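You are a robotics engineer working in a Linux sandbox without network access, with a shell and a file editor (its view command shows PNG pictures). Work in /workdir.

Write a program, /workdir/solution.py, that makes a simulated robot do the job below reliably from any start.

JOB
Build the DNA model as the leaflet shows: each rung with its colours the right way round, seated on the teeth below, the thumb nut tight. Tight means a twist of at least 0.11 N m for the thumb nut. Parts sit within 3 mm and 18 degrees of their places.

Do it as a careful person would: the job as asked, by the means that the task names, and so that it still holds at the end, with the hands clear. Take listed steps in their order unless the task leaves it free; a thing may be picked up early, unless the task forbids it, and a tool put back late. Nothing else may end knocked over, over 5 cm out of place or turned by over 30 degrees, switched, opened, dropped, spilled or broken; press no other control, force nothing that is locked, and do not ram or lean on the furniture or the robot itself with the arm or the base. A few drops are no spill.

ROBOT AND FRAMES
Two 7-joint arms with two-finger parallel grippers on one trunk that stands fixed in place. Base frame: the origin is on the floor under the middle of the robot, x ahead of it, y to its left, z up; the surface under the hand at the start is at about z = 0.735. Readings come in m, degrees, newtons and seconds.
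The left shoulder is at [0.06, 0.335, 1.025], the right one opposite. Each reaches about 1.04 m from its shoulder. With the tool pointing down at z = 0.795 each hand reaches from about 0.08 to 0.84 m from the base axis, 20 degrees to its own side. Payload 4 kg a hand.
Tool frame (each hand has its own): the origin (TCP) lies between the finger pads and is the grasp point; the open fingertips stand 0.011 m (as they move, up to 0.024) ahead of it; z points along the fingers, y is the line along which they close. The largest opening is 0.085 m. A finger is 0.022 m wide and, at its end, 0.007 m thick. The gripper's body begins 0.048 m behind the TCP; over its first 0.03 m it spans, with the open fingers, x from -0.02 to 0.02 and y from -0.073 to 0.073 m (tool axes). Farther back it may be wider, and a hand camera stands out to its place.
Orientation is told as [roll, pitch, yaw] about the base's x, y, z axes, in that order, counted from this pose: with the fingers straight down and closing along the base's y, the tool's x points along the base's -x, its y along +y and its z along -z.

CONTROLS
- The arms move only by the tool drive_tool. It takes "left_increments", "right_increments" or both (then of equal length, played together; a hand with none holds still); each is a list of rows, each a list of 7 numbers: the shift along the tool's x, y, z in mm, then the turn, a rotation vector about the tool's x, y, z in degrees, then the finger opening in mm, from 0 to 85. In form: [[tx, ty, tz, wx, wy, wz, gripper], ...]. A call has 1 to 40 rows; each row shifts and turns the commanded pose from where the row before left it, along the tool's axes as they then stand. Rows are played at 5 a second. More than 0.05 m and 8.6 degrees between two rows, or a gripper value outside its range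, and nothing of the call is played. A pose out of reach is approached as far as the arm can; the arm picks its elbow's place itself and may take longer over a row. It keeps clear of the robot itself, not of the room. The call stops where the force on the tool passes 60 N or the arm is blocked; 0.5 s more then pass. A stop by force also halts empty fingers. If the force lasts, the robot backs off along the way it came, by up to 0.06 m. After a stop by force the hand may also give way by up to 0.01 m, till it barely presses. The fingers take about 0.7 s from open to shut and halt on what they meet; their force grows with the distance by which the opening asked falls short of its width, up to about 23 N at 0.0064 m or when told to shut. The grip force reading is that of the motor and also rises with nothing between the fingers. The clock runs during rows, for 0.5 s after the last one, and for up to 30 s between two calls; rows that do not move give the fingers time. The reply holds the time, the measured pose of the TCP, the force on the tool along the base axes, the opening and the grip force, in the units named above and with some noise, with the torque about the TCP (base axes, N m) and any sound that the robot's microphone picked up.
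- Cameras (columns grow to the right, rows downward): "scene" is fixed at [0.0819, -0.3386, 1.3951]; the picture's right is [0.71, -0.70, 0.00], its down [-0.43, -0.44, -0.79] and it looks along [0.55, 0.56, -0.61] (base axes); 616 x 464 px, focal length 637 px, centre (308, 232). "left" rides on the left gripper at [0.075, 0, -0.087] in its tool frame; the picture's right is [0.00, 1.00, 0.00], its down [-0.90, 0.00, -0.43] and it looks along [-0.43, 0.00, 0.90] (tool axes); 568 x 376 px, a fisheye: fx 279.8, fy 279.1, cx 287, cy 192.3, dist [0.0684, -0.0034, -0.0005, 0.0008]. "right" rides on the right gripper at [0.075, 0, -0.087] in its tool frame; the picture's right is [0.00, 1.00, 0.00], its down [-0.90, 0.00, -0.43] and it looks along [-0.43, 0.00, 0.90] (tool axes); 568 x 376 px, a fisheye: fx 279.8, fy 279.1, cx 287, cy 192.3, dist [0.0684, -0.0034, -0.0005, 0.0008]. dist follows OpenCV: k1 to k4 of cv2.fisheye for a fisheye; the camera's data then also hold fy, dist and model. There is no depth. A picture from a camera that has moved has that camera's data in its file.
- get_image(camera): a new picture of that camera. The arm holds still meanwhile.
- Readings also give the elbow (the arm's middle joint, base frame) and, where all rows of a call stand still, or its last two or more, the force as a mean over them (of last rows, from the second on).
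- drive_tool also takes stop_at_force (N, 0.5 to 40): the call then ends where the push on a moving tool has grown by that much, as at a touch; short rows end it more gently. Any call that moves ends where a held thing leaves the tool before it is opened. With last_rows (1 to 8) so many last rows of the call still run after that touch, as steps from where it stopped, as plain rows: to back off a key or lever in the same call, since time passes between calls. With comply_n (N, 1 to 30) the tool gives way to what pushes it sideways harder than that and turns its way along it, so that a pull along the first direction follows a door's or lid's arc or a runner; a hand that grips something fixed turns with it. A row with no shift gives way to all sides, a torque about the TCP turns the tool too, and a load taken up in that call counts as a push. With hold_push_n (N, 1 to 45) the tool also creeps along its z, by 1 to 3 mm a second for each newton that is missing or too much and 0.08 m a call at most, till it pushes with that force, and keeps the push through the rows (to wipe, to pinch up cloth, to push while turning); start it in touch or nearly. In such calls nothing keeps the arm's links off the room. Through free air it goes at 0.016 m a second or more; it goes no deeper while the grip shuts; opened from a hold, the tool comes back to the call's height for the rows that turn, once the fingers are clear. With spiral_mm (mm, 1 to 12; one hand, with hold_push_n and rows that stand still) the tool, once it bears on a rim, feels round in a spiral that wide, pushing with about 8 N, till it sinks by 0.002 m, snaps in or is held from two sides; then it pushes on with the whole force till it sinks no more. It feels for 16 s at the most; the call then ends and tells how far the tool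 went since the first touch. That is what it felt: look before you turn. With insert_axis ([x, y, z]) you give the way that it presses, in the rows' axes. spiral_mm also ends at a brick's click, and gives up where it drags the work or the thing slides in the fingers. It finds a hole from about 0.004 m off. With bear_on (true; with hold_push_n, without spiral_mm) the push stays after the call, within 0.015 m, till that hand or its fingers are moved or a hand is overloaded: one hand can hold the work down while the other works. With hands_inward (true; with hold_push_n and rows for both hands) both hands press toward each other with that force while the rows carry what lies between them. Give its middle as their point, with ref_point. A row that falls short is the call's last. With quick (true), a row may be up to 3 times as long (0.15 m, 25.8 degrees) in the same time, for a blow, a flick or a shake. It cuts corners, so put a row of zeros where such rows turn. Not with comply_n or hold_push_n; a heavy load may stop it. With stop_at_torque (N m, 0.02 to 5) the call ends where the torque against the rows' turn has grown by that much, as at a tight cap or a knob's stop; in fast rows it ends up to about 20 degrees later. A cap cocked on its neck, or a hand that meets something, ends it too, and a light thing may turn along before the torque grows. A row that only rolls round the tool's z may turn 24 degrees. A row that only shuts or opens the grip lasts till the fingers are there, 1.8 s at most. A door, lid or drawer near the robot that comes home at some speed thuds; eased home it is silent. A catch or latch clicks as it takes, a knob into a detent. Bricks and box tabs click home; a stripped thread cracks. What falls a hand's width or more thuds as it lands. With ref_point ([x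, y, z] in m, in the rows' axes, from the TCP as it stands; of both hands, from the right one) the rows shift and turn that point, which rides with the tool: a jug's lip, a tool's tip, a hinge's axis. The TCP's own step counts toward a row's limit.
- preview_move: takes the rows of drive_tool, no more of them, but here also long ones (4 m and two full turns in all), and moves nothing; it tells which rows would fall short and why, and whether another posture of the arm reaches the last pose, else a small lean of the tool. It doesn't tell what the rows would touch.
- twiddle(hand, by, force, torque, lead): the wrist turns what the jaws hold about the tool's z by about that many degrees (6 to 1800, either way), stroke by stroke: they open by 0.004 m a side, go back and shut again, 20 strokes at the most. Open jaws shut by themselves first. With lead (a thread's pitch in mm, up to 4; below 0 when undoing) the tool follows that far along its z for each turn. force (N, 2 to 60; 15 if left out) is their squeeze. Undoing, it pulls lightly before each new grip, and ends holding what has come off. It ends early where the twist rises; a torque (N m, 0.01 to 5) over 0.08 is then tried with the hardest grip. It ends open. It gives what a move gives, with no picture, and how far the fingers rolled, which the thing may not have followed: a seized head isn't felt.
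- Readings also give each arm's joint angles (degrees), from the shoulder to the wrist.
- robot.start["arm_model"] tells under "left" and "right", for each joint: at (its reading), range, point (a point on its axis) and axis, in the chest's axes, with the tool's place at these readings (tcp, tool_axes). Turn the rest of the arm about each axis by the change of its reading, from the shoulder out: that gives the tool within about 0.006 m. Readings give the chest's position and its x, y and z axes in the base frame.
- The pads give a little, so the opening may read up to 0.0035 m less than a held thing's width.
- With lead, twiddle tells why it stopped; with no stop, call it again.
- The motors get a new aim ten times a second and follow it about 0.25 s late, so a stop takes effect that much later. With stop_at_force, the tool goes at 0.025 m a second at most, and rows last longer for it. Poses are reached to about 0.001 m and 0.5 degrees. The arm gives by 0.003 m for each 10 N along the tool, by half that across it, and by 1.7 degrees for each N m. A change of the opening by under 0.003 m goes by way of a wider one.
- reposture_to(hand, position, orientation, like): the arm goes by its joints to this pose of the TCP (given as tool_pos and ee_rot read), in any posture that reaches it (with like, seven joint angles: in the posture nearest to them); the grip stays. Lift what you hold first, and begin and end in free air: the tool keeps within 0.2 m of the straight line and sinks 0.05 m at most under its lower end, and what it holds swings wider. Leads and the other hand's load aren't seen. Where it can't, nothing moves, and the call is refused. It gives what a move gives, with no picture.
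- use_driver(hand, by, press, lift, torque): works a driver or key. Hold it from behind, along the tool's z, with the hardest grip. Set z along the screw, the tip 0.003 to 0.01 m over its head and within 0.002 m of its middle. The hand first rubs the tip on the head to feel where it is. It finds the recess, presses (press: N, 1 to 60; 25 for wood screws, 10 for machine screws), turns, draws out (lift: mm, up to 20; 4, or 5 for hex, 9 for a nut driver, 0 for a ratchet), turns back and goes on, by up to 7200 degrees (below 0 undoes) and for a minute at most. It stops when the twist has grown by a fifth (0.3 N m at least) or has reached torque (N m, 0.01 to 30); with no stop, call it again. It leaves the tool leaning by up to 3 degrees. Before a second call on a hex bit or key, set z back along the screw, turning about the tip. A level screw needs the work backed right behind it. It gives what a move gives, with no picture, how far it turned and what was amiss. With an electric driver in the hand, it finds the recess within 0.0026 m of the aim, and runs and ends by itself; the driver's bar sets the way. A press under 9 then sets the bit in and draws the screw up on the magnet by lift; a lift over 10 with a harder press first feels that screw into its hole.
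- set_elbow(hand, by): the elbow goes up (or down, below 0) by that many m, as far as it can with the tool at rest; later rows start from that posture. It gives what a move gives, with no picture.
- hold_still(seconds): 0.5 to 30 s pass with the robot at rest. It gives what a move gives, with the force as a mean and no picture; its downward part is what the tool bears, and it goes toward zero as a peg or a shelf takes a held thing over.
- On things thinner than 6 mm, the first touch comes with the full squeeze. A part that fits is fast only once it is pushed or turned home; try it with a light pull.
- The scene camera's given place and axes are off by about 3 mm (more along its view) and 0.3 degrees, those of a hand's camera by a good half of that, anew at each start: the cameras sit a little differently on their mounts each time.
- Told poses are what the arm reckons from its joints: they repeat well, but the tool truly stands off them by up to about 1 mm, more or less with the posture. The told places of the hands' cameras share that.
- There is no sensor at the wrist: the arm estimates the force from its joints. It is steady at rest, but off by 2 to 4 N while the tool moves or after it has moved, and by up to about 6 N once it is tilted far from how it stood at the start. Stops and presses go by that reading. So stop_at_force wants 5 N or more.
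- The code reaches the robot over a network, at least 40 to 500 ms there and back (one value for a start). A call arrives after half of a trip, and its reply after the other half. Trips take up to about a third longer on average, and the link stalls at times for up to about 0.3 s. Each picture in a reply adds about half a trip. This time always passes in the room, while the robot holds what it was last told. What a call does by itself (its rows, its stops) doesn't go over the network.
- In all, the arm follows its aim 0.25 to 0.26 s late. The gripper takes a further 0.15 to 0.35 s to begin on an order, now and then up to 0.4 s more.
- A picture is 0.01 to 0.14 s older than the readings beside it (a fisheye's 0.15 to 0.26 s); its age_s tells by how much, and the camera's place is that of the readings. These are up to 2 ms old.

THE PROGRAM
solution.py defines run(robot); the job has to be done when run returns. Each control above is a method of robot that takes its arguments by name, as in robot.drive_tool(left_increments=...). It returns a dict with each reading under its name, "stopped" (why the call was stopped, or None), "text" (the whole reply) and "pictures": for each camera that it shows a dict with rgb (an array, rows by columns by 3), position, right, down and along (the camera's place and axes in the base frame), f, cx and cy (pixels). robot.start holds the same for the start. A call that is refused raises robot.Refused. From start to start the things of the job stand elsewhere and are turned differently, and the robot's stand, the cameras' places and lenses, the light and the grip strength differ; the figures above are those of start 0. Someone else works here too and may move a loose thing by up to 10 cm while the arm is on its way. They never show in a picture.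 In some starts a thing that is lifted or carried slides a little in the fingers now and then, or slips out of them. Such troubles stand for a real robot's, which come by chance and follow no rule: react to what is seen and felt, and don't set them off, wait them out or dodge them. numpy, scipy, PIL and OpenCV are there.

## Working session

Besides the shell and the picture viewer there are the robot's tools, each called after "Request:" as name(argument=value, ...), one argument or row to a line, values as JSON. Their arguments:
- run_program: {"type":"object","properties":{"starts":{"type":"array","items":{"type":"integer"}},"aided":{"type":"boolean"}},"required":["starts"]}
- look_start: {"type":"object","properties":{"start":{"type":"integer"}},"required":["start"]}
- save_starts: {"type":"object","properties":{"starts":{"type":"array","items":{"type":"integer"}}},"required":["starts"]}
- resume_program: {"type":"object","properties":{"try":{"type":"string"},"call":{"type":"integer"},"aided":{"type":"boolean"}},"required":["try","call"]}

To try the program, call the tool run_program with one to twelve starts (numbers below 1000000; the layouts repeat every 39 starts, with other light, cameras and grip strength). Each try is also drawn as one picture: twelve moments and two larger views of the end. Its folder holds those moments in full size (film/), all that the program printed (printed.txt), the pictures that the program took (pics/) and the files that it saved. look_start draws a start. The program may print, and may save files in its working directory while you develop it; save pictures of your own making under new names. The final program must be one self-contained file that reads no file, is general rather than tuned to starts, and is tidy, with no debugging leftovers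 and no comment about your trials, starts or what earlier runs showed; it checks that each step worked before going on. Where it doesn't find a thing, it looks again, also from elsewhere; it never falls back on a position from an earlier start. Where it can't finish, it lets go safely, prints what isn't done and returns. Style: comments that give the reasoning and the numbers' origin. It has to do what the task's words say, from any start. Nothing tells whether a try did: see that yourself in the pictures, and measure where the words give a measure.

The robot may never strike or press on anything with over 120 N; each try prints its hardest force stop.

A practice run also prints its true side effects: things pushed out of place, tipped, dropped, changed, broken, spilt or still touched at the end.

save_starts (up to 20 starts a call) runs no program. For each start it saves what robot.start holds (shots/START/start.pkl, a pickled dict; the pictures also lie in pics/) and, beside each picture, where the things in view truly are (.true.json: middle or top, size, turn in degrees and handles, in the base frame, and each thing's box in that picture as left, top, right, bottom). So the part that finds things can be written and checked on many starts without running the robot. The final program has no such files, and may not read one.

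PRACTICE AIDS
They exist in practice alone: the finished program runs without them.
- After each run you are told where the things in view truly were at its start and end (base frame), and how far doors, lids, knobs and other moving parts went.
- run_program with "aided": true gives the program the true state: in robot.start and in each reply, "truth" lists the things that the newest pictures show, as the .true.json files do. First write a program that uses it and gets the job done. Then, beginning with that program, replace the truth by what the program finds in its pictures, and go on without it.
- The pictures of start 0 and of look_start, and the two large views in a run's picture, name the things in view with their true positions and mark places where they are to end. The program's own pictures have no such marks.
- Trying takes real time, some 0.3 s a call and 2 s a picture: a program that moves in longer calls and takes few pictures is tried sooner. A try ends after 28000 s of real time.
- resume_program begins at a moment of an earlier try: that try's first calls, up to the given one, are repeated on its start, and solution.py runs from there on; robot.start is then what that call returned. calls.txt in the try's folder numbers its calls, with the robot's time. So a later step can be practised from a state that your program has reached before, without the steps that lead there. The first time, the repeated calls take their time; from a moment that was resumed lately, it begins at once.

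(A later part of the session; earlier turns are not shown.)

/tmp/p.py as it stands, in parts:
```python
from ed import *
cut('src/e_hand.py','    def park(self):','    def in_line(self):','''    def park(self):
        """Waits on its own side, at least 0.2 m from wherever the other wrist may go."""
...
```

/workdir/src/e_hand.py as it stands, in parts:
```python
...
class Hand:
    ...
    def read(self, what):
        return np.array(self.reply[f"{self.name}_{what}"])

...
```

```bash
cd /workdir && cat src/a_geom.py src/b_models.py src/c_view.py
```

```text
"""Builds the DNA model: eleven rungs on the stand's rod, then the thumb nut.

The hands' cameras do all the seeing: the outline of each thing's shape is
fitted to the edges in two or more pictures, which places it to about 1 mm.

A round begins with a survey of the table. A rung is taken by its hub with the
hand leaning outward, so that the hand can follow it all the way down the rod;
there it is let go on the teeth and checked in new pictures. A part that lies
badly for that grip is first moved to free table, and a rung that lies on its
side or back is righted by passing it to the other hand. Last, one hand holds
the stand's base down while the other runs the nut tight; a nut that proves
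to be upside down is taken off again and turned over.

Whatever does not go as meant ends the round: the hands are made safe and the
next round looks afresh.
"""

from collections import namedtuple
from contextlib import suppress
from copy import copy
from functools import lru_cache
from itertools import product

import cv2
import numpy as np
from scipy.ndimage import gaussian_filter, gaussian_filter1d
from scipy.spatial import ConvexHull
from scipy.spatial.transform import Rotation

# ---------------------------------------------------------------- geometry
# Lengths are in metres and angles in degrees.

X, Y, UP = np.eye(3)


def unit(v):
    return v / (np.linalg.norm(v, axis=-1, keepdims=True) + 1e-12)


def wrap(angle, period=360.0):
    return (angle + period / 2) % period - period / 2


def turn(axis, angle):
    return Rotation.from_rotvec(np.radians(angle) * axis).as_matrix()


def bearing(v):
    return np.degrees(np.arctan2(v[1], v[0]))


def angle_between(a, b):
    return np.degrees(np.arccos(np.clip(unit(a) @ unit(b), -1, 1)))


class Pose:
    """A frame: its origin p and its axes, the columns of R."""

    def __init__(self, p=(0, 0, 0), R=np.eye(3)):
        self.p, self.R = np.array(p, float), np.array(R, float)

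    def __matmul__(self, other):
        return Pose(self.apply(other.p), self.R @ other.R)

    def apply(self, points):
        return np.asarray(points) @ self.R.T + self.p

    def inverse(self):
        return Pose(-self.p @ self.R, self.R.T)

    def shifted(self, by):
        return Pose(self.p + by, self.R)

    def at_height(self, z):
        return Pose([self.p[0], self.p[1], z], self.R)

    @property
    def heading(self):
        return bearing(self.R[:, 0])

    @property
    def tilt(self):
        return angle_between(self.R[:, 2], UP)


def level(p, heading=0.0):
    return Pose(p, turn(UP, heading))


# A model is a list of convex parts: the hull of some corners, or a ball of
# that radius round one corner. A part hides those of its own or a lower
# layer. One with no colour only hides; its own outline is not looked for.
Part = namedtuple("Part", "corners colour layer radius", defaults=(0, 0.0))


def box(x, y, z):
    return np.array(list(product(x, y, z)), float)


def disc(radius, *heights, sides=48):
    a = np.linspace(0, 2 * np.pi, sides, endpoint=False)
    return np.vstack([np.c_[radius * np.cos(a), radius * np.sin(a), np.full(sides, z)] for z in heights])


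def placed(parts, pose, **changes):
    return [part._replace(corners=pose.apply(part.corners), **changes) for part in parts]


def surface(parts, spacing=0.003):
    """Points spread over the parts' faces."""
    points = []
    for part in parts:
        corners = part.corners + part.radius * unit(box(*[np.linspace(-1, 1, 4)] * 3)) if part.radius else part.corners
        for a, b, c in corners[ConvexHull(corners, qhull_options="QJ").simplices]:
            ticks = np.linspace(0, 1, int(np.linalg.norm([b - a, c - a, c - b], axis=1).max() / spacing) + 2)
            u, v = [t.reshape(-1, 1) for t in np.meshgrid(ticks, ticks)]
            points.append(a + u * (b - a + v * (c - b)))
    points = np.vstack(points)
    return points[np.unique(np.round(points / spacing), axis=0, return_index=True)[1]]


def frame_along(direction):
    """Axes whose z is the given direction."""
    z = unit(direction)
    x = unit(np.cross(z, np.eye(3)[np.argmin(np.abs(z))]))
    return np.c_[x, np.cross(z, x), z]


def silhouette(part, eye):
    """The part's outline from the eye: its edges' starts, ends and outward normals."""
    corners = part.corners
    ray = corners.mean(0) - eye
    axes = frame_along(ray)
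    if part.radius:
        s = min(part.radius / np.linalg.norm(ray), 0.9)
        corners = eye + ray * (1 - s * s) + disc(part.radius * np.sqrt(1 - s * s), 0) @ axes.T
    local = (corners - eye) @ axes
    flat = 1000 * local[:, :2] / np.maximum(local[:, 2:], 1e-3)
    starts = corners[cv2.convexHull(flat.astype(np.float32), returnPoints=False)[:, 0]]
    ends = np.roll(starts, -1, 0)
    normals = unit(np.cross(starts - eye, ends - eye))
    return starts, ends, -normals * np.sign(normals @ ray)[:, None]


def along_edges(starts, ends, spacing):
    """Evenly spread points on a closed chain of edges, and the edge that each lies on."""
    lengths = np.linalg.norm(ends - starts, axis=1)
    total = np.cumsum(lengths)
    s = np.linspace(0, total[-1], int(np.clip(total[-1] / spacing, 12, 240)), endpoint=False)
    edge = np.searchsorted(total, s, side="right")
    share = (total[edge] - s) / lengths[edge]
    return ends[edge] + (starts - ends)[edge] * share[:, None], edge


def outline(parts, eye, pixel):
    """Yields the unhidden outline of each coloured part: colour, points, normals."""
    cones = [silhouette(part, eye) for part in parts]
    for i, (part, (starts, ends, normals)) in enumerate(zip(parts, cones)):
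        if part.colour is None:
            continue
        points, edge = along_edges(starts, ends, 3 * pixel * np.linalg.norm(starts - eye, axis=1).min())
        rays = unit(points - eye)
        free = np.ones(len(points), bool)
        for j, other in enumerate(parts):
            if j != i and other.layer >= part.layer:
                free &= (rays @ cones[j][2].T).max(1) > 1.5 * pixel
        if free.any():
            yield part.colour, points[free], normals[edge[free]]


# ---------------------------------------------------------------- the things
# The table's height is given. The kit's sizes are measured in pictures of its parts.

TABLE = 0.735
# A rung is a white hub on a bar with a ball at each end. Its heights count from the bar's middle.
BALL_AT, BALL_R = 0.042, 0.0091
HUB_R, HUB_UNDER, HUB_OVER = 0.011, 0.0095, 0.0055
PARTNER = dict(red="green", green="red", yellow="blue", blue="yellow")
# Each hub's teeth turn the next rung by this much: 10.5 rungs to a full turn, as in real DNA.
TWIST = 34.3
PITCH = HUB_UNDER + HUB_OVER
# The stand: a black base with a label, a collar for the first rung, and a rod that ends in a threaded stud.
BASE_R, BASE_H, SEAT_H = 0.065, 0.019, 0.032
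ROD_R, ROD_H, STUD_H = 0.0039, 0.2135, 0.0205
NUT_R, NUT_H = 0.0145, 0.0144
# The leaflet's order from the bottom up. It gives the colour of the strand that
# starts at the right as one faces the label; that is the stand's +x, the label its -y.
SEQUENCE = ("red", "yellow", "green", "blue", "blue", "red", "yellow", "green", "green", "yellow", "red")

TEETH = Part(box((-0.0105, 0.0105), (-0.003, 0.003), (HUB_OVER, 0.0095)) @ turn(UP, 90 + TWIST).T, None)


def rung_parts(colour):
    """A rung about its middle, with that colour's end on +x and its teeth on +z."""
    parts = [Part(disc(HUB_R, -HUB_UNDER, HUB_OVER), "white"), TEETH]
    for side, paint in ((1, colour), (-1, PARTNER[colour])):
        parts.append(Part(np.array([side * BALL_AT * X]), paint, radius=BALL_R))
        parts.append(Part(box((side * 0.009, side * 0.036), (-0.0055, 0.0055), (-0.0042, 0.0042)), paint))
    return parts


def rod_part(start, layer):
    return Part(np.vstack([disc(ROD_R, start, ROD_H - 0.001), disc(ROD_R - 0.001, ROD_H)]), "any", layer)


STAND_PARTS = [Part(np.vstack([disc(BASE_R - 0.0003, 0, BASE_H - 0.0035), disc(BASE_R - 0.0038, BASE_H)]), "black", -3),
               Part(box((-0.0285, 0.0285), (-0.0484, -0.0236), [BASE_H]), "white", -2),
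               Part(disc(HUB_R, BASE_H, SEAT_H), "white", -1)]
NUT_PARTS = [Part(disc(NUT_R, -NUT_H / 2, NUT_H / 2), "black")]


def seat(step):
    """Where the rung of that step belongs on the stand; its +x end has the leaflet's colour."""
    return level([0, 0, SEAT_H + step * PITCH + HUB_UNDER], step * TWIST)


def model_parts(built):
    """The stand with so many rungs on it."""
    parts = STAND_PARTS + [rod_part(SEAT_H + built * PITCH, built)]
    for step in range(built):
        parts += placed(rung_parts(SEQUENCE[step]), seat(step), layer=step)
    return parts


@lru_cache(None)
def model_points(built):
    return surface(model_parts(built), 0.006)


# The rungs come on square boards with six pegs each, which the fingers have to miss.
BOARD_HALF, BOARD_H = 0.115, 0.008
PEGS = box((-0.062, 0.062), (-0.085, 0, 0.085), [0])
BOARD_POINTS = np.vstack([box(*[np.linspace(-BOARD_HALF, BOARD_HALF, 58)] * 2, [BOARD_H])] + [
    peg + surface([Part(disc(0.007, BOARD_H, 0.016, sides=12), None), Part(disc(0.003, 0.016, 0.025, sides=8), None)])
    for peg in PEGS])
RUNG_POINTS, NUT_POINTS = surface(rung_parts("red")), surface(NUT_PARTS)

# The camera's given place and axes in the tool's frame; it looks along [-0.43, 0, 0.90].
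CAMERA = Pose([0.075, 0, -0.087], turn(Y, -25.47) @ turn(UP, 90))


def tip_ahead(opening):
    """The fingers swing on links: their tips stand 0.024 ahead of the TCP shut, 0.011 open."""
    return np.interp(opening, (0.0, 0.022, 0.04, 0.06, 0.085), (0.0243, 0.024, 0.0225, 0.0192, 0.011))


def pad_parts(opening):
    """The two pads as the hand's camera sees them, with their rounded corners."""
    faces, tip = opening / 2 + np.array([0.0004, 0.007]), tip_ahead(opening) + 0.0008
    return [Part(np.vstack([box((-0.011, 0.011), side * faces, (tip - 0.0375, tip - 0.0032)),
                            box((-0.0078, 0.0078), side * faces, [tip])]), "black") for side in (1, -1)]


def jaw_parts(opening):
    """The pads, fingers, links and palm in the tool's frame, from the given sizes and pictures of the hand."""
    w, tip = opening / 2, tip_ahead(opening)
    knuckle = np.interp(opening, (0.02, 0.085), (0.066, 0.075))
    finger = np.vstack([box((-0.0075, 0.0075), (w + 0.007, w + 0.008), [tip - 0.001]),
                        box((-0.0085, 0.0085), (w + 0.007, w + 0.015), (tip - 0.016, tip - 0.04))])
    link = np.vstack([box((-0.0185, 0.0185), (w + 0.001, w + 0.014), (tip - 0.04, tip - 0.05)),
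                      box((-0.0195, 0.0195), (0.005, 0.025), [-0.075])])
    lever = np.vstack([box((-0.012, 0.012), (w + 0.005, w + 0.034), (tip - 0.046, tip - 0.056)),
                       box((-0.012, 0.012), (knuckle - 0.015, knuckle), (-0.068, -0.09))])
    shapes = [corners * (1, side, 1) for corners in (finger, link, lever) for side in (1, -1)]
    shapes.append(box((-0.016, 0.016), (-0.03, 0.03), (-0.098, -0.05)))
    return [Part(corners, None) for corners in shapes + [pad.corners for pad in pad_parts(opening)]]


# Behind the jaws: the camera on its bracket, a box opposite it, a second housing, and the wrist.
WRIST_SHAPES = [np.vstack([box((0.065, 0.097), (-0.016, 0.016), (-0.116, -0.082)), box([0.04], (-0.01, 0.01), [-0.12])]),
                box((-0.056, -0.03), (-0.02, 0.02), (-0.12, -0.081)),
                box((0, 0.08), (-0.048, 0.048), (-0.175, -0.133)),
                box((-0.02, 0.02), (-0.043, 0.043), (-0.1, -0.07)),
                disc(0.043, -0.098, -0.2, sides=8),
                disc(0.055, -0.2, -0.37, sides=8)]


@lru_cache(None)
def hand_hulls(opening):
    return [ConvexHull(corners) for corners in [part.corners for part in jaw_parts(opening)] + WRIST_SHAPES]


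def clearance(tools, opening, obstacles, enough=0.03):
    """The least gap between the hand, at any of these poses, and the obstacles; counted up to enough."""
    gap = enough
    for tool in tools:
        local = tool.inverse().apply(obstacles)
        local = local[np.abs(local[:, 1]) < 0.08 + enough]
        local = local[(np.abs(local[:, 0] - 0.02) < 0.08 + enough) & (local[:, 2] < 0.025 + enough)]
        for hull in hand_hulls(opening):
            near = local[((local > hull.min_bound - gap) & (local < hull.max_bound + gap)).all(1)]
            if len(near):
                gap = min(gap, (near @ hull.equations[:, :3].T + hull.equations[:, 3]).max(1).min())
    return gap


def lowest_point(tool, opening):
    return min(tool.apply(hull.points)[:, 2].min() for hull in hand_hulls(opening))


# ---------------------------------------------------------------- pictures

# Shares of red and blue in a pixel, after the picture has been divided by the
# colour of the table's wood; that takes out the lamp and the camera's cast.
HUES = dict(red=(0.60, 0.205), green=(0.18, 0.31), blue=(0.13, 0.62), yellow=(0.47, 0.11),
            white=(0.30, 0.37), board=(0.263, 0.415), wood=(0.335, 0.33))


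def likeness(rgb, colour):
    """How well pixels fit a named colour, from 0 to 1."""
    light = rgb.mean(-1)
    if colour == "any":
        return np.ones_like(light)
    hue = rgb[..., ::2] / (3 * light[..., None] + 1e-3)
    off = hue - np.float32(HUES["white"])
    if colour == "black":
        return np.clip((0.72 - light) / 0.25, 0, 1) * np.clip((0.14 - np.linalg.norm(off, axis=-1)) / 0.04, 0, 1)
    if colour in ("white", "board", "wood"):
        width = 0.055 if colour == "white" else 0.025
        miss = np.linalg.norm(hue - np.float32(HUES[colour]), axis=-1) / width
        return np.exp(-miss ** 4) * np.clip((light - (0.4 if colour != "board" else 0.2)) / 0.15, 0, 1)
    # Gloss and blur move a paint's hue along the line towards white.
    line = np.float32(HUES[colour]) - np.float32(HUES["white"])
    depth = off @ line / (line @ line)
    aside = np.linalg.norm(off - depth[..., None] * line, axis=-1)
    return np.clip((depth - 0.35) / 0.3, 0, 1) * np.exp(-(aside / 0.06) ** 4) * np.clip(light / 0.06 - 1, 0, 1)


class View:
    """A fisheye picture of a hand's camera, with the hand itself masked out."""

    def __init__(self, picture, opening, mount_error=(0, 0, 0), wood=(1, 1, 1)):
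        self.lens = picture
        u, _, vt = np.linalg.svd(np.array([picture["right"], picture["down"], picture["along"]]))
        self.axes = u @ vt
        self.tool = tool = Pose(picture["position"], self.axes.T) @ CAMERA.inverse()
        self.eye = np.array(picture["position"]) + tool.R @ mount_error
        self.pixel = 1 / picture["f"]
        self.rgb = np.asarray(picture["rgb"], np.float32) / np.float32(wood)
        self.clear = np.ones(self.rgb.shape[:2], np.uint8)
        self.clear[[0, 1, -2, -1]] = self.clear[:, [0, 1, -2, -1]] = 0
        if opening is not None:
            self.hide(placed(jaw_parts(opening), tool))

    def riding(self):
        """The same picture placed in the tool's frame, for what the hand holds."""
        view = copy(self)
        view.eye, view.axes = self.tool.inverse().apply(self.eye), self.axes @ self.tool.R
        return view

    def hide(self, parts):
        for part in parts:
            starts, ends, _ = silhouette(part, self.eye)
            points = along_edges(starts, ends, 0.001)[0]
            cv2.fillPoly(self.clear, [np.round(self.project(points)).astype(np.int32)], 0)

    def project(self, points):
        lens = self.lens
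        q = (points - self.eye) @ self.axes.T
        r = np.hypot(q[..., 0], q[..., 1]) + 1e-12
        t = np.minimum(np.arctan2(r, q[..., 2]), 1.5)
        scale = t * np.polyval([*lens["dist"][::-1], 1], t * t) / r
        return np.stack([lens["cx"] + lens["f"] * scale * q[..., 0],
                         lens["cy"] + lens["fy"] * scale * q[..., 1]], -1).astype(np.float32)

    def sample(self, points):
        """Colours at a 2-D array of points, and which of them the camera can see."""
        uv = self.project(points)
        return (cv2.remap(self.rgb, uv, None, cv2.INTER_LINEAR),
                cv2.remap(self.clear, uv, None, cv2.INTER_NEAREST) > 0)


def find_edges(view, colour, points, normals, reach):
    """Where that colour ends along each normal: offsets in pixels, and how clear each edge is.

    Points that the camera cannot see get a clearness of -1.
    """
    steps = np.arange(-reach - 3, reach + 3.1, 0.5)
    size = view.pixel * np.linalg.norm(points - view.eye, axis=1)
    rgb, seen = view.sample(points[:, None] + (normals * size[:, None])[:, None] * steps[:, None])
    slope = np.linalg.norm(gaussian_filter1d(rgb, 1.5, axis=1, order=1), axis=-1)
    like = likeness(rgb, colour)
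    # Columns 6..-6 are the places searched; the colour is judged 2.5 pixels to either side.
    here, before, after = slope[:, 6:-6], slope[:, 5:-7], slope[:, 7:-5]
    score = like[:, 1:-11] * here / (here + 0.03) * (here >= before) * (here > after)
    if colour != "any":
        score *= 1 - 0.8 * like[:, 11:-1]
    score *= seen[:, 1:-11] & seen[:, 11:-1]
    best = np.argmax(score / (1 + 0.5 * (steps[6:-6] / reach) ** 2), axis=1)
    at = np.arange(len(points)), best
    peak = 0.25 * (after[at] - before[at]) / np.maximum(2 * here[at] - before[at] - after[at], 1e-6)
    middle = len(steps) // 2
    visible = seen[:, middle - 5] & seen[:, middle + 5]
    return steps[6:-6][best] + np.clip(peak, -0.25, 0.25), np.where(visible, score[at], -1.0)


def fit(views, parts, pose, freedom, others=(), reaches=(10, 7, 4, 3, 2, 2)):
    """Moves a model till its outline lies on the edges in all views.

    freedom tells how far it may be off: three shifts and three turns in its
    own axes. others are parts in the base frame that can hide it. Returns the
    pose and the share of the outline that was found where it should be.
    """
    prior = 1 / np.maximum(np.r_[freedom[:3], np.radians(freedom[3:])], 1e-7) ** 2
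    moved = np.zeros(6)
    for reach in reaches:
        rows, offsets, clear = [], [], []
        for view in views:
            for colour, points, normals in outline(placed(parts, pose) + list(others), view.eye, view.pixel):
                offset, clearness = find_edges(view, colour, points, normals, reach)
                size = view.pixel * np.linalg.norm(points - view.eye, axis=1, keepdims=True)
                row = np.c_[normals @ pose.R, np.cross(points - pose.p, normals) @ pose.R] / size
                keep = clearness >= 0
                rows.append(row[keep])
                offsets.append(offset[keep])
                clear.append(clearness[keep])
        if sum(map(len, rows)) < 15:
            return pose, 0.0
        rows, offsets, clear = np.vstack(rows), np.concatenate(offsets), np.concatenate(clear)
        step = np.zeros(6)
        for spread in np.geomspace(reach, max(0.5, reach / 6), 5):
            # Neighbouring points share their errors, so each counts for only a quarter.
            weight = 0.25 * clear / (1 + ((offsets - rows @ step) / spread) ** 2) ** 2
            step = np.linalg.solve(rows.T @ (rows * weight[:, None]) + np.diag(prior),
                                   rows.T @ (weight * offsets) - prior * moved)
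        pose = pose @ Pose(step[:3], Rotation.from_rotvec(step[3:]).as_matrix())
        moved += step
    return pose, float(np.mean((np.abs(offsets - rows @ step) < 1.2) & (clear > 0.1)))


def mount_error(picture, opening, wood):
    """How far the camera sits off its told place, from where it sees its own pads."""
    parts = pad_parts(opening) + jaw_parts(opening)[:-2]
    view = View(picture, None, wood=wood)
    pads, _ = fit([view], parts, view.tool, (0.003, 0.003, 0.003, 0, 0, 0))
    return (view.tool.p - pads.p) @ view.tool.R
```

```bash
cd /workdir && cat src/d_scene.py
```

```text
# ---------------------------------------------------------------- finding things

CELL = 0.002


class Thing(namedtuple("Thing", "name pose roll", defaults=(0,))):
    """The nut, or a rung named for the colour at its +x end. It is rolled about its pose's x axis."""

    @property
    def parts(self):
        return placed(NUT_PARTS if self.name == "nut" else rung_parts(self.name), Pose(R=turn(X, self.roll)))

    @property
    def points(self):
        return self.pose.apply((NUT_POINTS if self.name == "nut" else RUNG_POINTS) @ turn(X, self.roll).T)

    @property
    def upright(self):
        return abs(self.roll) <= 10 and self.pose.tilt < 7


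class Plan:
    """The table from straight above, merged from several views."""

    def __init__(self, views, x=(0.16, 0.96), y=(-0.56, 0.80)):
        self.views = views
        self.xy = np.stack(np.meshgrid(np.arange(*x, CELL), np.arange(*y, CELL), indexing="ij"), -1)

    def maps(self, z, *colours):
        """How well each cell at that height fits each colour; near, steep views count most."""
        points = np.dstack([self.xy, np.full(self.xy.shape[:2], z)])
        sums, total = 0.0, 1e-6
        for view in self.views:
            rgb, seen = view.sample(points)
            weight = seen * ((view.eye[2] - z) / np.linalg.norm(points - view.eye, axis=-1)) ** 8
            sums = sums + weight * np.array([likeness(rgb, colour) for colour in colours])
            total = total + weight
        return np.float32(sums / total)

    def cell(self, point):
        return tuple(np.clip(np.round((point[:2] - self.xy[0, 0]) / CELL).astype(int), 0,
                             np.array(self.xy.shape[:2]) - 1))

    def best(self, score):
        at = np.unravel_index(np.argmax(score), score.shape)
        return at, self.xy[at]

    def near(self, point, radius):
        return np.linalg.norm(self.xy - point[:2], axis=-1) < radius


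def round_kernel(radius):
    n = 2 * int(round(radius / CELL)) + 1
    return cv2.getStructuringElement(cv2.MORPH_ELLIPSE, (n, n))


def disc_mean(image, radius, inner=0.0):
    r = np.arange(-int(radius / CELL), int(radius / CELL) + 1) * CELL
    distance = np.hypot(*np.meshgrid(r, r))
    kernel = np.float32((distance <= radius) & (distance >= inner))
    return cv2.filter2D(image, -1, kernel / kernel.sum())


def offset(image, by):
    """The map's values that far from each cell."""
    return cv2.warpAffine(image, np.float32([[1, 0, -by[1] / CELL], [0, 1, -by[0] / CELL]]), image.shape[::-1])


def nearest_views(views, point, count):
    def rank(view):
        seen = view.sample(point + disc(0.035, 0, sides=12)[None])[1].mean()
        return np.linalg.norm(view.eye - point) / (seen + 0.01)
    return sorted(views, key=rank)[:count]


def rung_guesses(plan, z):
    """Yields colour and pose wherever two partner colours flank a white hub."""
    red, green, yellow, blue, white = plan.maps(z, "red", "green", "yellow", "blue", "white")
    hub = np.minimum(disc_mean(white, 0.008) / 0.4, 1)
    for colour, pair in (("red", (red, green)), ("yellow", (yellow, blue))):
        # Taking off the colour's share round about keeps wide things, like cloth, out.
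        bars = [np.maximum(disc_mean(m, 0.004) - disc_mean(m, 0.018, 0.013), 0) for m in pair]
        best, heading = np.zeros_like(hub), np.zeros_like(hub)
        for angle in range(0, 360, 6):
            way = turn(UP, angle)[:, 0]
            ends = [sum(offset(m, side * s * way) for s in (0.018, 0.03, 0.044)) / 3
                    for m, side in zip(bars, (1, -1))]
            score = np.sqrt(ends[0] * ends[1]) * (0.3 + 0.7 * hub)
            heading[score > best] = angle
            best = np.maximum(best, score)
        while best.max() > 0.2:
            at, xy = plan.best(best)
            yield colour, level([*xy, z], heading[at])
            best[plan.near(xy, 0.015)] = 0


def coincide(a, b, eye):
    """Whether two rungs would lie on each other in a picture from the eye."""
    axis = np.linspace(-BALL_AT, BALL_AT, 15)[:, None] * X
    gaps = np.linalg.norm(unit(a.apply(axis) - eye)[:, None] - unit(b.apply(axis) - eye), axis=-1)
    return np.mean(gaps.min(1) * np.linalg.norm(a.p - eye) < 0.008) > 0.3


def find_rungs(plan, heights):
    """All loose rungs near these heights. Where two guesses share their pixels, the better fit stands."""
    fits = []
    for z in heights:
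        for colour, pose in rung_guesses(plan, z):
            views, parts = nearest_views(plan.views, pose.p, 3), rung_parts(colour)
            pose, found = fit(views, parts, pose, (0.01, 0.01, 0.015, 0, 12, 5), reaches=(10, 7, 7, 5, 4, 3, 2, 2))
            if pose.p[2] < TABLE + HUB_UNDER:
                pose, found = fit(views, parts, pose.at_height(TABLE + HUB_UNDER), (0.01, 0.01, 0.001, 0, 3, 5))
            if found > 0.45 and pose.p[2] < TABLE + 0.07:
                # Most rungs lie low, so height counts against a guess.
                fits.append((found - 3 * max(pose.p[2] - 0.762, 0), Thing(colour, pose), views))
    rungs = []
    for _, rung, views in sorted(fits, key=lambda entry: -entry[0]):
        if not any(other.name == rung.name and coincide(rung.pose, other.pose, view.eye)
                   for other in rungs for view in views):
            rungs.append(rung)
    return rungs


class HubModel:
    """A rung's hub in half-millimetre voxels, to tell how the rung is rolled about its bar.

    The bar and the balls look alike at any roll. The hub does not: it has
    tapered teeth on top, a notch below, and a dark bore.
    """

    STEP, HALF = 0.0005, 34

    def __init__(self):
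        self.ticks = np.arange(-self.HALF, self.HALF + 1) * self.STEP
        x, y, z = np.meshgrid(self.ticks, self.ticks, self.ticks, indexing="ij")
        r = np.hypot(x, y)
        along, across, _ = np.moveaxis(np.stack([x, y, z], -1) @ turn(UP, 90 + TWIST), -1, 0)
        notch = (z < 0.0038 - HUB_UNDER) & (np.abs(x) < 0.0039 - 0.5 * (z + HUB_UNDER))
        body = (r < HUB_R) & (z > -HUB_UNDER) & (z < HUB_OVER) & ~notch
        teeth = ((np.abs(along) < 0.0118) & (z >= HUB_OVER) & (z < 0.0095)
                 & (np.abs(across) < 0.0035 - 0.5 * (z - HUB_OVER)))
        bar = (np.abs(y) < 0.0055) & (np.abs(z) < 0.0042) & (r >= HUB_R)
        self.kind = ((body | teeth) & (r > 0.0043)) + 2 * (bar & (x > 0)) + 3 * (bar & (x < 0))
        solid = np.float32(self.kind > 0)
        self.normal = -unit(np.stack(np.gradient(gaussian_filter(solid, 1.0)), -1))
        self.shut_in = gaussian_filter(solid, 6.0) * (1 + 2 * (r < 0.005))

    def misfit(self, view, pose):
        """What is left of the picture round the hub once the best lighting of the model is taken off."""
        grid = np.stack(np.meshgrid(self.ticks[2:-2:2], self.ticks[2:-2:2]), -1)
        ray = unit(pose.p - view.eye)
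        side = unit(np.cross(ray, pose.R[:, 0]))
        plane = grid @ np.array([np.cross(side, ray), side])
        rgb, seen = view.sample(pose.p + plane)
        cells = np.round((plane[:, :, None] + self.ticks[:, None] * ray) @ pose.R / self.STEP).astype(int)
        cells = np.moveaxis(np.clip(cells + self.HALF, 0, 2 * self.HALF), -1, 0)
        first = np.argmax(self.kind[tuple(cells)] > 0, axis=-1)
        hit = tuple(np.take_along_axis(c, first[..., None], -1)[..., 0] for c in cells)
        kind, normal = self.kind[hit], self.normal[hit] @ pose.R.T
        light = np.dstack([np.ones(kind.shape), normal, np.abs(normal[..., 2]), self.shut_in[hit]])
        ground = np.dstack([np.ones(kind.shape), 100 * grid, (100 * grid) ** 2])
        terms = np.dstack([(kind == 0)[..., None] * ground, (kind == 1)[..., None] * light,
                           (kind == 2)[..., None] * light[..., :1], (kind == 3)[..., None] * light[..., :1]])
        use = seen & (np.linalg.norm(grid, axis=-1) < 0.0155)
        if use.sum() < 200:
            return 0.0
        terms, rgb = gaussian_filter(terms, (0.7, 0.7, 0))[use], rgb[use]
        rest = rgb - terms @ np.linalg.lstsq(terms, rgb, rcond=None)[0]
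        # Hue varies less than light does, so it counts threefold.
        light_off = rest.mean(-1, keepdims=True)
        return float(np.log(np.mean(np.linalg.norm(np.c_[light_off, 3 * (rest - light_off)], axis=-1))))

    def roll(self, views, rung):
        """The angle about its bar by which the rung is off the given pose."""
        parts = [part if part.radius else part._replace(colour=None) for part in rung_parts(rung.name)]
        poses = [fit([view], parts, rung.pose, (0.001, 0.001, 0.001, 0, 1, 1), reaches=(3, 2))[0] for view in views]
        return min(range(-180, 180, 10), key=lambda angle: sum(
            self.misfit(view, pose @ Pose(R=turn(X, angle))) for view, pose in zip(views, poses)))


def fit_nut(views, middle):
    """The nut lying flat or, only where that fits clearly better, aslant on a board's edge or on its rim."""
    guesses = [Thing("nut", level(middle))]
    guesses += [Thing("nut", level(middle, heading) @ Pose(R=turn(X, 18))) for heading in range(0, 360, 60)]
    guesses += [Thing("nut", level(middle, heading), 90) for heading in range(-180, 0, 30)]
    fits = []
    for nut in guesses:
        pose, found = fit(views, nut.parts, nut.pose, (0.005, 0.005, 0.006, *((0, 0, 15) if nut.roll else (10, 10, 0))))
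        fits.append((nut._replace(pose=pose), found - 0.1 * (not nut.upright)))
    return max(fits, key=lambda pair: pair[1])


def find_nut(plan):
    """The nut is the one black spot of its size."""
    guesses = []
    for z in (0.746, 0.754, 0.762):
        black, board = plan.maps(z, "black", "board")
        black = np.maximum(black - board, 0)
        score = disc_mean(black, 0.012) - disc_mean(black, 0.032, 0.023)
        for _ in range(3):
            at, xy = plan.best(score)
            guesses.append((score[at], level([*xy, z])))
            score[plan.near(xy, 0.02)] = 0
    for score, pose in sorted(guesses, key=lambda guess: -guess[0]):
        if score > 0.35:
            nut, found = fit_nut(nearest_views(plan.views, pose.p, 3), pose.p)
            if found > 0.5 and TABLE < nut.pose.p[2] < TABLE + 0.06:
                return [nut]
    return []


def find_stand(plan, built):
    """The stand is a black disc; the white label on it tells how it is turned."""
    black, white = plan.maps(TABLE + BASE_H, "black", "white")
    score = disc_mean(black, 0.06, 0.048) - disc_mean(black, 0.085, 0.075)
    label = box(np.linspace(-0.026, 0.026, 14), np.linspace(-0.046, -0.026, 6), [0])
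    parts = model_parts(built)
    for _ in range(3):
        _, xy = plan.best(score)
        score[plan.near(xy, 0.05)] = 0
        views = nearest_views(plan.views, np.array([*xy, TABLE]), 4)
        poses = [level([*xy, TABLE], angle) for angle in range(0, 360, 4)]
        poses.sort(key=lambda pose: -sum(white[plan.cell(p)] for p in pose.apply(label)))
        best, most = None, 0.5
        # A tall helix can hide the label, so less likely headings are tried as well.
        while poses and most < 0.7:
            pose, found = fit(views, parts, poses[0], (0.005, 0.005, 0.001, 0.3, 0.3, 5))
            poses = [other for other in poses if abs(wrap(other.heading - poses[0].heading)) > 14]
            if found > most:
                best, most = pose, found
        if best is not None:
            return level([*best.p[:2], TABLE], best.heading)
    return None


def regions(mask, smallest):
    """Yields each connected region of at least that area."""
    count, labels, stats, _ = cv2.connectedComponentsWithStats(np.uint8(mask))
    for i in range(1, count):
        if stats[i, cv2.CC_STAT_AREA] * CELL ** 2 > smallest:
            yield labels == i


def opened(mask, radius):
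    return cv2.morphologyEx(np.uint8(mask), cv2.MORPH_OPEN, round_kernel(radius)) > 0


def find_boards(plan):
    """The poses of the grey boards, turned so that their pegs stand at PEGS."""
    board, = plan.maps(TABLE + BOARD_H, "board")
    for region in regions(opened(board > 0.4, 0.004), 0.02):
        middle, _, angle = cv2.minAreaRect(np.float32(1000 * plan.xy[region]))
        poses = [level([middle[0] / 1000, middle[1] / 1000, TABLE], angle + quarter) for quarter in (0, 90)]
        yield min(poses, key=lambda pose: sum(board[plan.cell(p)] for p in pose.apply(PEGS)))


class Scene:
    """What a survey shows: the parts, the points to keep clear of, and the free table."""

    def __init__(self, views, built, heights):
        self.plan = plan = Plan(views)
        self.built = built
        self.stand = find_stand(plan, built)
        if self.stand is None:
            return
        # A fallen rung may lie on the base, so the base is only hidden for the search for the nut.
        for view in views:
            view.hide(placed(model_parts(built)[2:], self.stand))
        rungs = find_rungs(plan, heights)
        for view in views:
            view.hide(placed(STAND_PARTS, self.stand))
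        self.boards = boards = list(find_boards(plan))
        self.things = [self.resting(thing) for thing in rungs + find_nut(plan)
                       if np.linalg.norm((thing.pose.p - self.stand.p)[:2]) > 0.018]
        wood, white, anything = plan.maps(TABLE, "wood", "white", "any")
        self.front = plan.xy[np.argmax(np.mean(wood > 0.35, axis=1) > 0.4), 0, 0]
        # Cells that the model hides in every view count as bare, but only next to it.
        bare = (wood > 0.35) | ((anything < 0.5) & plan.near(self.stand.p, 0.15))
        known = plan.near(self.stand.p, BASE_R + 0.02)
        for pose in boards:
            known |= np.abs((plan.xy - pose.p[:2]) @ pose.R[:2, :2]).max(-1) < BOARD_HALF + 0.012
        for thing in self.things:
            known |= plan.near(thing.pose.p, 0.075)
        free = ~opened(~bare, 0.003) & ~plan.near(self.stand.p, BASE_R + 0.01)
        self.room = cv2.distanceTransform(np.uint8(np.pad(free, 1)), cv2.DIST_L2, 5)[1:-1, 1:-1] * CELL
        self.fixed = np.vstack([pose.apply(BOARD_POINTS) for pose in boards] + [
            self.clutter(opened(~bare & ~known & (anything > 0.5), 0.008)),
            self.leaflet(opened((white > 0.6) & ~bare, 0.004))])

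    def resting(self, thing):
        """The thing, raised where its measured height would sink it into the table or a board."""
        points = thing.points
        floor = np.full(len(points), TABLE)
        for pose in self.boards:
            floor[np.abs(pose.inverse().apply(points)[:, :2]).max(1) < BOARD_HALF - 0.005] += BOARD_H
        return thing._replace(pose=thing.pose.shifted(max(0, (floor - points[:, 2]).max() - 0.0005) * UP))

    def clutter(self, mask):
        """Unknown things are taken to be as high as the folded clothes, 45 mm."""
        xy = self.plan.xy[::3, ::3][mask[::3, ::3]]
        return np.vstack([np.c_[xy, np.full(len(xy), TABLE + h)] for h in (0.015, 0.03, 0.045)])

    def leaflet(self, white):
        """The leaflet rises from the near edge of its white sheet, 0.265 high and leaning back by 29 degrees."""
        points = [np.zeros((0, 3))]
        for region in regions(white & self.plan.near(np.array([0.95, 0.15]), 0.42), 0.01):
            columns = np.flatnonzero(region.any(0))[::3]
            foot = np.c_[self.plan.xy[region.argmax(0)[columns], columns], np.full(len(columns), TABLE)]
            points += [foot + h * np.array([0.55, 0, 1]) for h in np.arange(0, 0.266, 0.006)]
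        return np.vstack(points)

    def obstacles(self, but=None, stand=True):
        """Points on everything but the thing that is to be touched."""
        clouds = [self.fixed] + [thing.points for thing in self.things if thing is not but]
        return np.vstack(clouds + [self.stand.apply(model_points(self.built))] * stand)
```

```bash
cd /workdir && cat src/f_plan.py
```

```text
# ---------------------------------------------------------------- choosing a grip

# A grip is the tool's pose in a thing's frame. A way leads to it: from the safe
# height, through a pose to look from and one just above the grip, to the grip.
Way = namedtuple("Way", "merit hand thing grip path")
NUT_STEP = len(SEQUENCE)
ROD_TOP = TABLE + ROD_H
# Leaning by 32 degrees, the hand's body just misses the rod at the lowest seat; 36 leaves 7 mm.
LEAN = 36
# A thing that is rolled by up to this much is righted by turning the hand as it sets it down.
MOST_ROLL = 45
# What a hand carries reaches this far from the thing's middle.
LOAD_R = 0.055


def grip_at(place, side, lean, depth):
    """Closes across the x axis at that place, leaning to that side, the pads' lowest corner that deep."""
    R = pointing_down((0, 0, 0), 0, lean).R
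    corner = np.array([0.011 - 0.005 * lean / LEAN, 0, -depth]) if lean >= 0 else np.array([-0.009, 0, -depth])
    return level(place * X, side) @ Pose(corner - R @ [0.011 if lean >= 0 else -0.011, 0, 0.024], R)


# On a hub the pads stop 2.5 mm above its base. They are turned by 8 degrees so
# that they miss the teeth's corners, which would else twist the rung that far.
RUNG_GRIPS = [grip_at(0, side - 8, LEAN, 0.007) for side in (0, 180)]
# The nut has twelve flats. On it the pads stop 3.5 mm above its base.
NUT_GRIPS = [grip_at(0, 0, lean, 0.0037) for lean in (0, 18, 36)]


def all_round(grip):
    """A grip on the nut, and the same grip on each of its other flats."""
    return [level((0, 0, 0), side) @ grip for side in range(0, 360, 30)]


def opening_for(thing):
    """9 mm to spare on either side."""
    return 0.047 if thing.name == "nut" else 0.04


def ball_grip(place, lean):
    """The ball's middle lies 6 mm inside the pads' end and, with a lean, 6 mm inside their lower edge."""
    R = pointing_down((0, 0, 0), 0, lean).R
    return Pose(place * X - R @ (0.005 * np.sign(lean), 0, 0.018), R)


def moving_grips(thing):
    """Yields grips that are good enough to move a thing, each with its drawback."""
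    if thing.name == "nut":
        # Standing on its rim, it is taken from the side from which a swing of the hand lays it flat.
        for side, grip in product([270] if thing.roll else range(0, 360, 45), NUT_GRIPS):
            yield level((0, 0, 0), side) @ grip, 0
        return
    # The hub is the surest hold on a rung that is not rolled. A ball fits the pads at any
    # roll. The bar is hardly longer than a pad is wide, so it allows of little lean.
    square = abs(thing.roll) <= 10
    for side, (lean, roll) in product((0, 180), ((0, 0), (18, 0), (36, 0), (-15, 0), (0, 10), (0, -10))):
        frame, drawback = Pose(R=turn(UP, side) @ turn(X, roll)), abs(lean) / 600 + abs(roll) / 100
        yield frame @ grip_at(0, 0, lean, 0.006), drawback + (0 if square else 0.15)
        for end in (1, -1):
            yield frame @ ball_grip(end * BALL_AT, lean), drawback + (0.12 if square else 0)
            if lean < 30:
                yield frame @ grip_at(end * 0.023, 0, lean, 0.006), drawback + (0.05 if square else 0.2)


def tight_grips(thing):
    """Yields weaker grips for a thing beside a peg, a board's edge or the stand: shallow ones, and skew ones."""
    for lean in (0, 18, 36, 50):
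        # The pads' lowest corner takes the top 4.5 mm of a hub or the nut, right at its middle.
        corner, drawback = 0.005 * lean / LEAN - 0.009 if lean else 0, 0.3 + lean / 500
        if thing.name == "nut":
            for side in (255, 270, 285) if thing.roll else range(0, 360, 15):
                yield level((0, 0, 0), side) @ grip_at(corner, 0, lean, -0.002), drawback
            continue
        # A pad that is skew by up to 20 degrees meets the hub or a ball about as soon as the bar.
        for side in (-20, 0, 20, 160, 180, 200):
            yield level((0, 0, 0), side) @ grip_at(corner, 0, lean, -0.001), drawback
            for end in (1, -1):
                yield level(end * BALL_AT * X, side) @ ball_grip(0, lean).shifted(0.002 * UP), drawback


def name_for(step):
    if step == NUT_STEP:
        return "nut"
    return SEQUENCE[step] if SEQUENCE[step] in ("red", "yellow") else PARTNER[SEQUENCE[step]]


def goal_for(stand, step):
    """Where the part of that step belongs."""
    if step == NUT_STEP:
        return level(stand.apply((SEAT_H + step * PITCH + 0.004 + NUT_H / 2) * UP))
    return stand @ seat(step) @ level((0, 0, 0), 0 if SEQUENCE[step] == name_for(step) else 180)


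def over_rod(hand, tool):
    """For a tool pose on the stand: where the hand comes in, and where it looks from."""
    return hand.drawn_in(tool.at_height(SAFE_Z)), hand.drawn_in(tool.at_height(SAFE_Z - 0.02))


def seat_ease(hand, tool):
    """The ease of coming over the rod, looking from both sides and going down to this tool pose."""
    entry, over = over_rod(hand, tool)
    return hand.ease([entry, over @ Pose(0.04 * Y), over @ Pose(-0.04 * Y), tool.at_height(SAFE_Z - 0.022), tool])


def fitters(hands, stand, step):
    """Each hand and grip for fitting the part of that step, with the ease it would have on the stand."""
    goal = goal_for(stand, step)
    if step < NUT_STEP:
        return [(seat_ease(hand, goal @ grip), hand, grip) for hand in hands for grip in RUNG_GRIPS]
    # The nut may go on at any heading, so the side from which it was taken does not matter on the rod.
    eases = [(seat_ease(hand, goal @ best_side(hand, goal, grip)), hand, grip) for hand in hands for grip in NUT_GRIPS]
    return [(ease, hand, side) for ease, hand, grip in eases for side in all_round(grip)]


def best_side(hand, goal, grip):
    """That grip on the nut from the side that suits the arm on the rod and keeps joint 7 off its ends."""
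    return max(all_round(grip), key=lambda side: min(seat_ease(hand, goal @ side), 0.4)
               - abs(hand.posture(goal @ side)[1]) / 1000)


def turner(hands, stand):
    """The ease, the hand and the grip for turning the nut: upright, and with joint 7 free to turn both ways."""
    goal, options = goal_for(stand, NUT_STEP), []
    for hand in hands:
        grip = min(all_round(NUT_GRIPS[0]), key=lambda side: abs(hand.posture(goal @ side)[1] + 40 * hand.side))
        options.append((seat_ease(hand, goal @ grip), hand, grip))
    return max(options, key=lambda option: option[0])


def way_to(hand, thing, grip, obstacles, enough=0.8):
    """The best way to a grip. Its merit is the least of the arm's ease and the spare gap round the hand in 12 mm."""
    tool, opening = thing.pose @ grip, opening_for(thing)
    above = tool.shifted(0.025 * UP)
    hover = above.shifted(-0.04 * tool.R[:, 2])
    near = [tool, above, hover @ Pose(0.035 * Y), hover, hover @ Pose(-0.035 * Y)]
    merit = min(enough, hand.ease(near)) if lowest_point(tool, opening) > TABLE + 0.0005 else -1
    if merit > 0:
        merit = min(merit, (clearance(near, opening, obstacles) - 0.001) / 0.012)
    best = Way(-np.inf, hand, thing, grip, None)
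    # Far out, the arm can only come up by drawing in towards its shoulder.
    for back in (0, 0.08, 0.16) if merit > 0 else ():
        entry = hover.at_height(SAFE_Z).shifted(back * unit((hand.shoulder - hover.p) * (1, 1, 0)))
        rising = between(hover, entry, 0.03, 8)
        load = min(np.linalg.norm(obstacles - (pose @ grip.inverse()).p, axis=1).min() for pose in rising[1:])
        slope = min(hand.ease([entry]) + 0.1, clearance(rising, opening, obstacles) / 0.015 - 0.3,
                    (load - LOAD_R) / 0.015 if back else 1)
        if min(merit, slope) > best.merit:
            best = Way(min(merit, slope), hand, thing, grip, [entry, hover, above, tool])
        if slope >= merit:
            break
    return best


def alike(a, b):
    """Whether the hand can step from one pose to the other without a new trip and a new look."""
    return np.linalg.norm(a.p - b.p) < 0.035 and np.abs(a.R - b.R).max() < 0.35


def righted(goal, thing):
    """The frame of a held thing as it is set down at the goal. Off its rim, the nut falls flat from 45 degrees."""
    roll = thing.roll if abs(thing.roll) <= MOST_ROLL else MOST_ROLL * (thing.name == "nut" and thing.roll == 90)
    return goal @ Pose(R=turn(X, -roll))


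def way_to_free_table(scene, hand, thing, grip, takers):
    """The way to set a held thing down on bare table, where a hand can take it with the grip for fitting."""
    height = TABLE + (NUT_H / 2 if thing.name == "nut" else HUB_UNDER)
    takers = takers[::4] if thing.name == "nut" else takers
    places = []
    for inward, y in product(np.arange(0.11, 0.4, 0.04), np.arange(-0.2, 0.52, 0.05)):
        point = np.array([scene.front + inward, y, height])
        room = scene.room[scene.plan.cell(point)]
        for heading in range(0, 360, 30) if room > 0.075 else ():
            goal = level(point, heading)
            ease = min(hand.ease([righted(goal, thing) @ grip]), max(other.ease([goal @ hold]) for other, hold in takers))
            # Away from the table's edge, a part that slips as it is lifted stays on the table.
            places.append((min(ease, 0.8) + room + 3 * min(inward, 0.19), goal))
    obstacles = scene.obstacles(but=thing)
    best = Way(0, hand, thing, grip, None)
    for _, goal in sorted(places, key=lambda place: -place[0])[:60]:
        held = thing._replace(pose=righted(goal, thing))
        lowest = min(held.points[:, 2].min(), lowest_point(held.pose @ grip, opening_for(thing)) - 0.001)
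        way = way_to(hand, held._replace(pose=held.pose.shifted((TABLE - lowest) * UP)), grip, obstacles)
        if way.merit > best.merit:
            retake = max(way_to(other, thing._replace(pose=goal), hold, obstacles).merit for other, hold in takers)
            best = max(best, way._replace(merit=min(way.merit, max(retake, 0.01))), key=lambda option: option.merit)
        if best.merit > 0.6:
            break
    return best


def meetings(scene, load, taker):
    """How the other hand can take a rolled part from its upper side; best first.

    Each entry holds the taker's grip and, for both hands, a pose 80 mm back and the pose at the part.
    """
    hold, opening = Pose(R=turn(X, -load.thing.roll)) @ load.grip, opening_for(load.thing)
    giver = hold.apply(surface([Part(hull.points, None) for hull in hand_hulls(opening)], 0.005))
    grips = [(grip, drawback) for grip, drawback in moving_grips(load.thing._replace(roll=0))
             if clearance([grip], opening, giver) > 0.008]
    # In front of the trunk and beside the stand, so high that a hand on its side clears the rod by 25 mm.
    place = scene.front + 0.2, scene.stand.p[1] - 0.17, 1.05
    options = []
    for heading, roll in product(range(0, 360, 20), range(-90, 91, 15)):
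        part = level(place, heading) @ Pose(R=turn(X, roll))
        for grip, drawback in grips:
            paths = {hand: [tool @ Pose(-0.08 * UP), tool] for hand, tool in ((load.hand, part @ hold), (taker, part @ grip))}
            # Each hand points in from its own side, and neither points upward.
            facing = -sum(hand.side * path[1].R[1, 2] for hand, path in paths.items())
            if facing > 0.6 and all(path[1].R[2, 2] < 0.2 for path in paths.values()):
                ease = min(0.6, facing - 0.5, *(hand.ease(path) for hand, path in paths.items()))
                options.append((ease - drawback, grip, paths))
    return [option[1:] for option in sorted(options, key=lambda option: -option[0])]


def stand_ease(hands, stand, built):
    """The ease of the hardest step that is still to do."""
    rungs = [max(ease for ease, _, _ in fitters(hands, stand, step)) for step in range(built, NUT_STEP)]
    return min(rungs + [turner(hands, stand)[0]])


def free_shifts(scene, but=None):
    """Yields the shifts by which the stand can be moved without touching anything."""
    obstacles = scene.obstacles(but, stand=False)[:, :2]
    yield np.zeros(3)
    for way in disc(1, 0, sides=12):
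        for far in (0.022, 0.044, 0.066, 0.088):
            if np.linalg.norm(obstacles - (scene.stand.p + far * way)[:2], axis=1).min() < BASE_R + 0.006:
                break
            yield far * way


def better_place(scene, hands):
    """The shortest free shift of the stand that lets the arms do all the steps with ease."""
    return max(free_shifts(scene), key=lambda shift: min(stand_ease(hands, scene.stand.shifted(shift), scene.built), 0.15)
               - np.linalg.norm(shift))


def place_away_from(scene, hands, thing):
    """The shortest free shift that puts the stand 0.16 m from a thing, which leaves a hand room between them."""
    def worth(shift):
        stand = scene.stand.shifted(shift)
        return (min(np.linalg.norm(stand.p - thing.pose.p), 0.16) - 0.1 * np.linalg.norm(shift)
                + min(stand_ease(hands, stand, scene.built), 0.08))
    return max(free_shifts(scene, but=thing), key=worth)


def clear_low(scene, path, grip):
    """Whether a loaded hand passes the tall things, the stand and the leaflet, by 30 mm on this path."""
    obstacles = scene.obstacles()
    tall, poses = obstacles[obstacles[:, 2] > TABLE + 0.05], along(path, 0.03, 15)
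    load = min(np.linalg.norm(tall - (pose @ grip.inverse()).p, axis=1).min() for pose in poses)
    return min(clearance(poses, 0.04, tall), load - LOAD_R) >= 0.03


def path_at_rod(hand, tool):
    """The path to a tool pose on the stand, where nothing else is near."""
    above = tool.shifted(0.025 * UP)
    hover = above.shifted(-0.04 * tool.R[:, 2])
    # Drawing in is only safe once the fingers are over the rod's end.
    if hover.p[2] > ROD_TOP + 0.03:
        hover = hand.drawn_in(hover)
    return [hand.drawn_in(hover.at_height(max(SAFE_Z, hover.p[2]))), hover, above, tool]


def way_to_base(scene, hand):
    """The path to the base's rim, from the hand's own side and between the ends of the lowest rungs."""
    obstacles = scene.obstacles()
    off_base = np.linalg.norm((obstacles - scene.stand.p)[:, :2], axis=1) > BASE_R + 0.001
    obstacles = obstacles[off_base | (obstacles[:, 2] > scene.stand.p[2] + BASE_H + 0.001)]
    options = []
    for side, lean in product(range(40, 171, 10), (36, 45, 54)):
        frame = level(scene.stand.p + BASE_H * UP, side * hand.side)
        # The pads' corner lands 56 mm from the rod: 5 mm inside the bevel of the rim.
        tool = frame @ grip_at(0.045 + 0.005 * lean / LEAN, 0, lean, 0)
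        out = tool.shifted(frame.R @ (0.05, 0, 0.04))
        entry = out.at_height(SAFE_Z).shifted(0.04 * unit((hand.shoulder - out.p) * (1, 1, 0)))
        path = [entry, out, tool.shifted(0.007 * UP), tool]
        merit = min(hand.ease(path), clearance(along(path, 0.03, 8), 0.0, obstacles) / 0.012)
        options.append((merit - abs(side - 110) / 400, path))
    merit, path = max(options, key=lambda option: option[0])
    log("base merit", merit)  #dbg
    if merit < -0.15:
        raise Setback("the other hand cannot get at the stand's base")
    return path
```

```bash
cd /workdir && sed -i "s#cut('src/e_hand.py'#cut('e_hand.py'#" /tmp/p.py && PYTHONPATH=. python /tmp/p.py && python mk.py final && python - <<'E'
import ast,re,builtins
s=open('/workdir/solution.py').read(); t=ast.parse(s)
defs=set()
for n in ast.walk(t):
    if isinstance(n,(ast.FunctionDef,ast.ClassDef)): defs.add(n.name)
for n in t.body:
    if isinstance(n,ast.Assign):
        for x in ast.walk(n):
            if isinstance(x,ast.Name) and isinstance(x.ctx,ast.Store): defs.add(x.id)
    if isinstance(n,(ast.Import,ast.ImportFrom)):
        for a in n.names: defs.add(a.asname or a.name)
uses={}
for n in ast.walk(t):
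    if isinstance(n,ast.Name) and isinstance(n.ctx,ast.Load): uses[n.id]=1
    if isinstance(n,ast.Attribute) and isinstance(n.ctx,ast.Load): uses[n.attr]=1
print('unused',sorted(d for d in defs if d not in uses and not d.startswith('__')))
stores={n.id for n in ast.walk(t) if isinstance(n,ast.Name) and isinstance(n.ctx,ast.Store)}|{a.arg for n in ast.walk(t) if isinstance(n,ast.arguments) for a in n.args+n.kwonlyargs+[x for x in (n.vararg,n.kwarg) if x]}|{n.name for n in ast.walk(t) if isinstance(n,ast.ExceptHandler) and n.name}
print('undefined',sorted({n.id for n in ast.walk(t) if isinstance(n,ast.Name) and isinstance(n.ctx,ast.Load)}-defs-stores-set(dir(builtins))))
print('attrs stored never read',sorted({n.attr for n in ast.walk(t) if isinstance(n,ast.Attribute) and isinstance(n.ctx,ast.Store)}-set(uses)))
for f in ast.walk(t):
    if isinstance(f,ast.FunctionDef):
        st={n.id for n in ast.walk(f) if isinstance(n,ast.Name) and isinstance(n.ctx,ast.Store)}|{a.arg for a in f.args.args}
        ld={n.id for n in ast.walk(f) if isinstance(n,ast.Name) and isinstance(n.ctx,ast.Load)}
        u=st-ld-{'_','self'}
        if u: print(f.name,u)
print(max(map(len,s.splitlines())), [i+1 for i,l in enumerate(s.splitlines()) if len(l)>120])
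print(re.findall(r'.*(?:dbg|truth|open\(|trial|start \d|log\().*',s))
E
```

```text
1871 lines
unused ['run']
undefined []
attrs stored never read []
find_rod {'clear'}
126 [270, 873, 1199, 1231, 1259, 1478, 1573]
['        return float(np.log(np.mean(np.linalg.norm(np.c_[light_off, 3 * (rest - light_off)], axis=-1))))']
```

```bash
cd /workdir && for n in 270 873 1199 1231 1259 1478 1573; do sed -n "${n}p" solution.py; done
```

```text
WRIST_SHAPES = [np.vstack([box((0.065, 0.097), (-0.016, 0.016), (-0.116, -0.082)), box([0.04], (-0.01, 0.01), [-0.12])]),
            ease = max(ease, *(min(0.3, *(self.posture(tool, swivel)[0] - 0.1 for tool in tools)) for swivel in (0, 60)))
            ease = min(hand.ease([righted(goal, thing) @ grip]), max(other.ease([goal @ hold]) for other, hold in takers))
            paths = {hand: [tool @ Pose(-0.08 * UP), tool] for hand, tool in ((load.hand, part @ hold), (taker, part @ grip))}
    return max(free_shifts(scene), key=lambda shift: min(stand_ease(hands, scene.stand.shifted(shift), scene.built), 0.15)
            low, rest = (low + [path[0].at_height(LOW_Z)], path[1:]) if path[-1].p[2] < LOW_Z else (low, (via[-1], *path))
                self.come_down_to(hand, seated.shifted((self.scene.stand.p[2] + ROD_H + under + 0.002 - goal.p[2]) * UP))
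```

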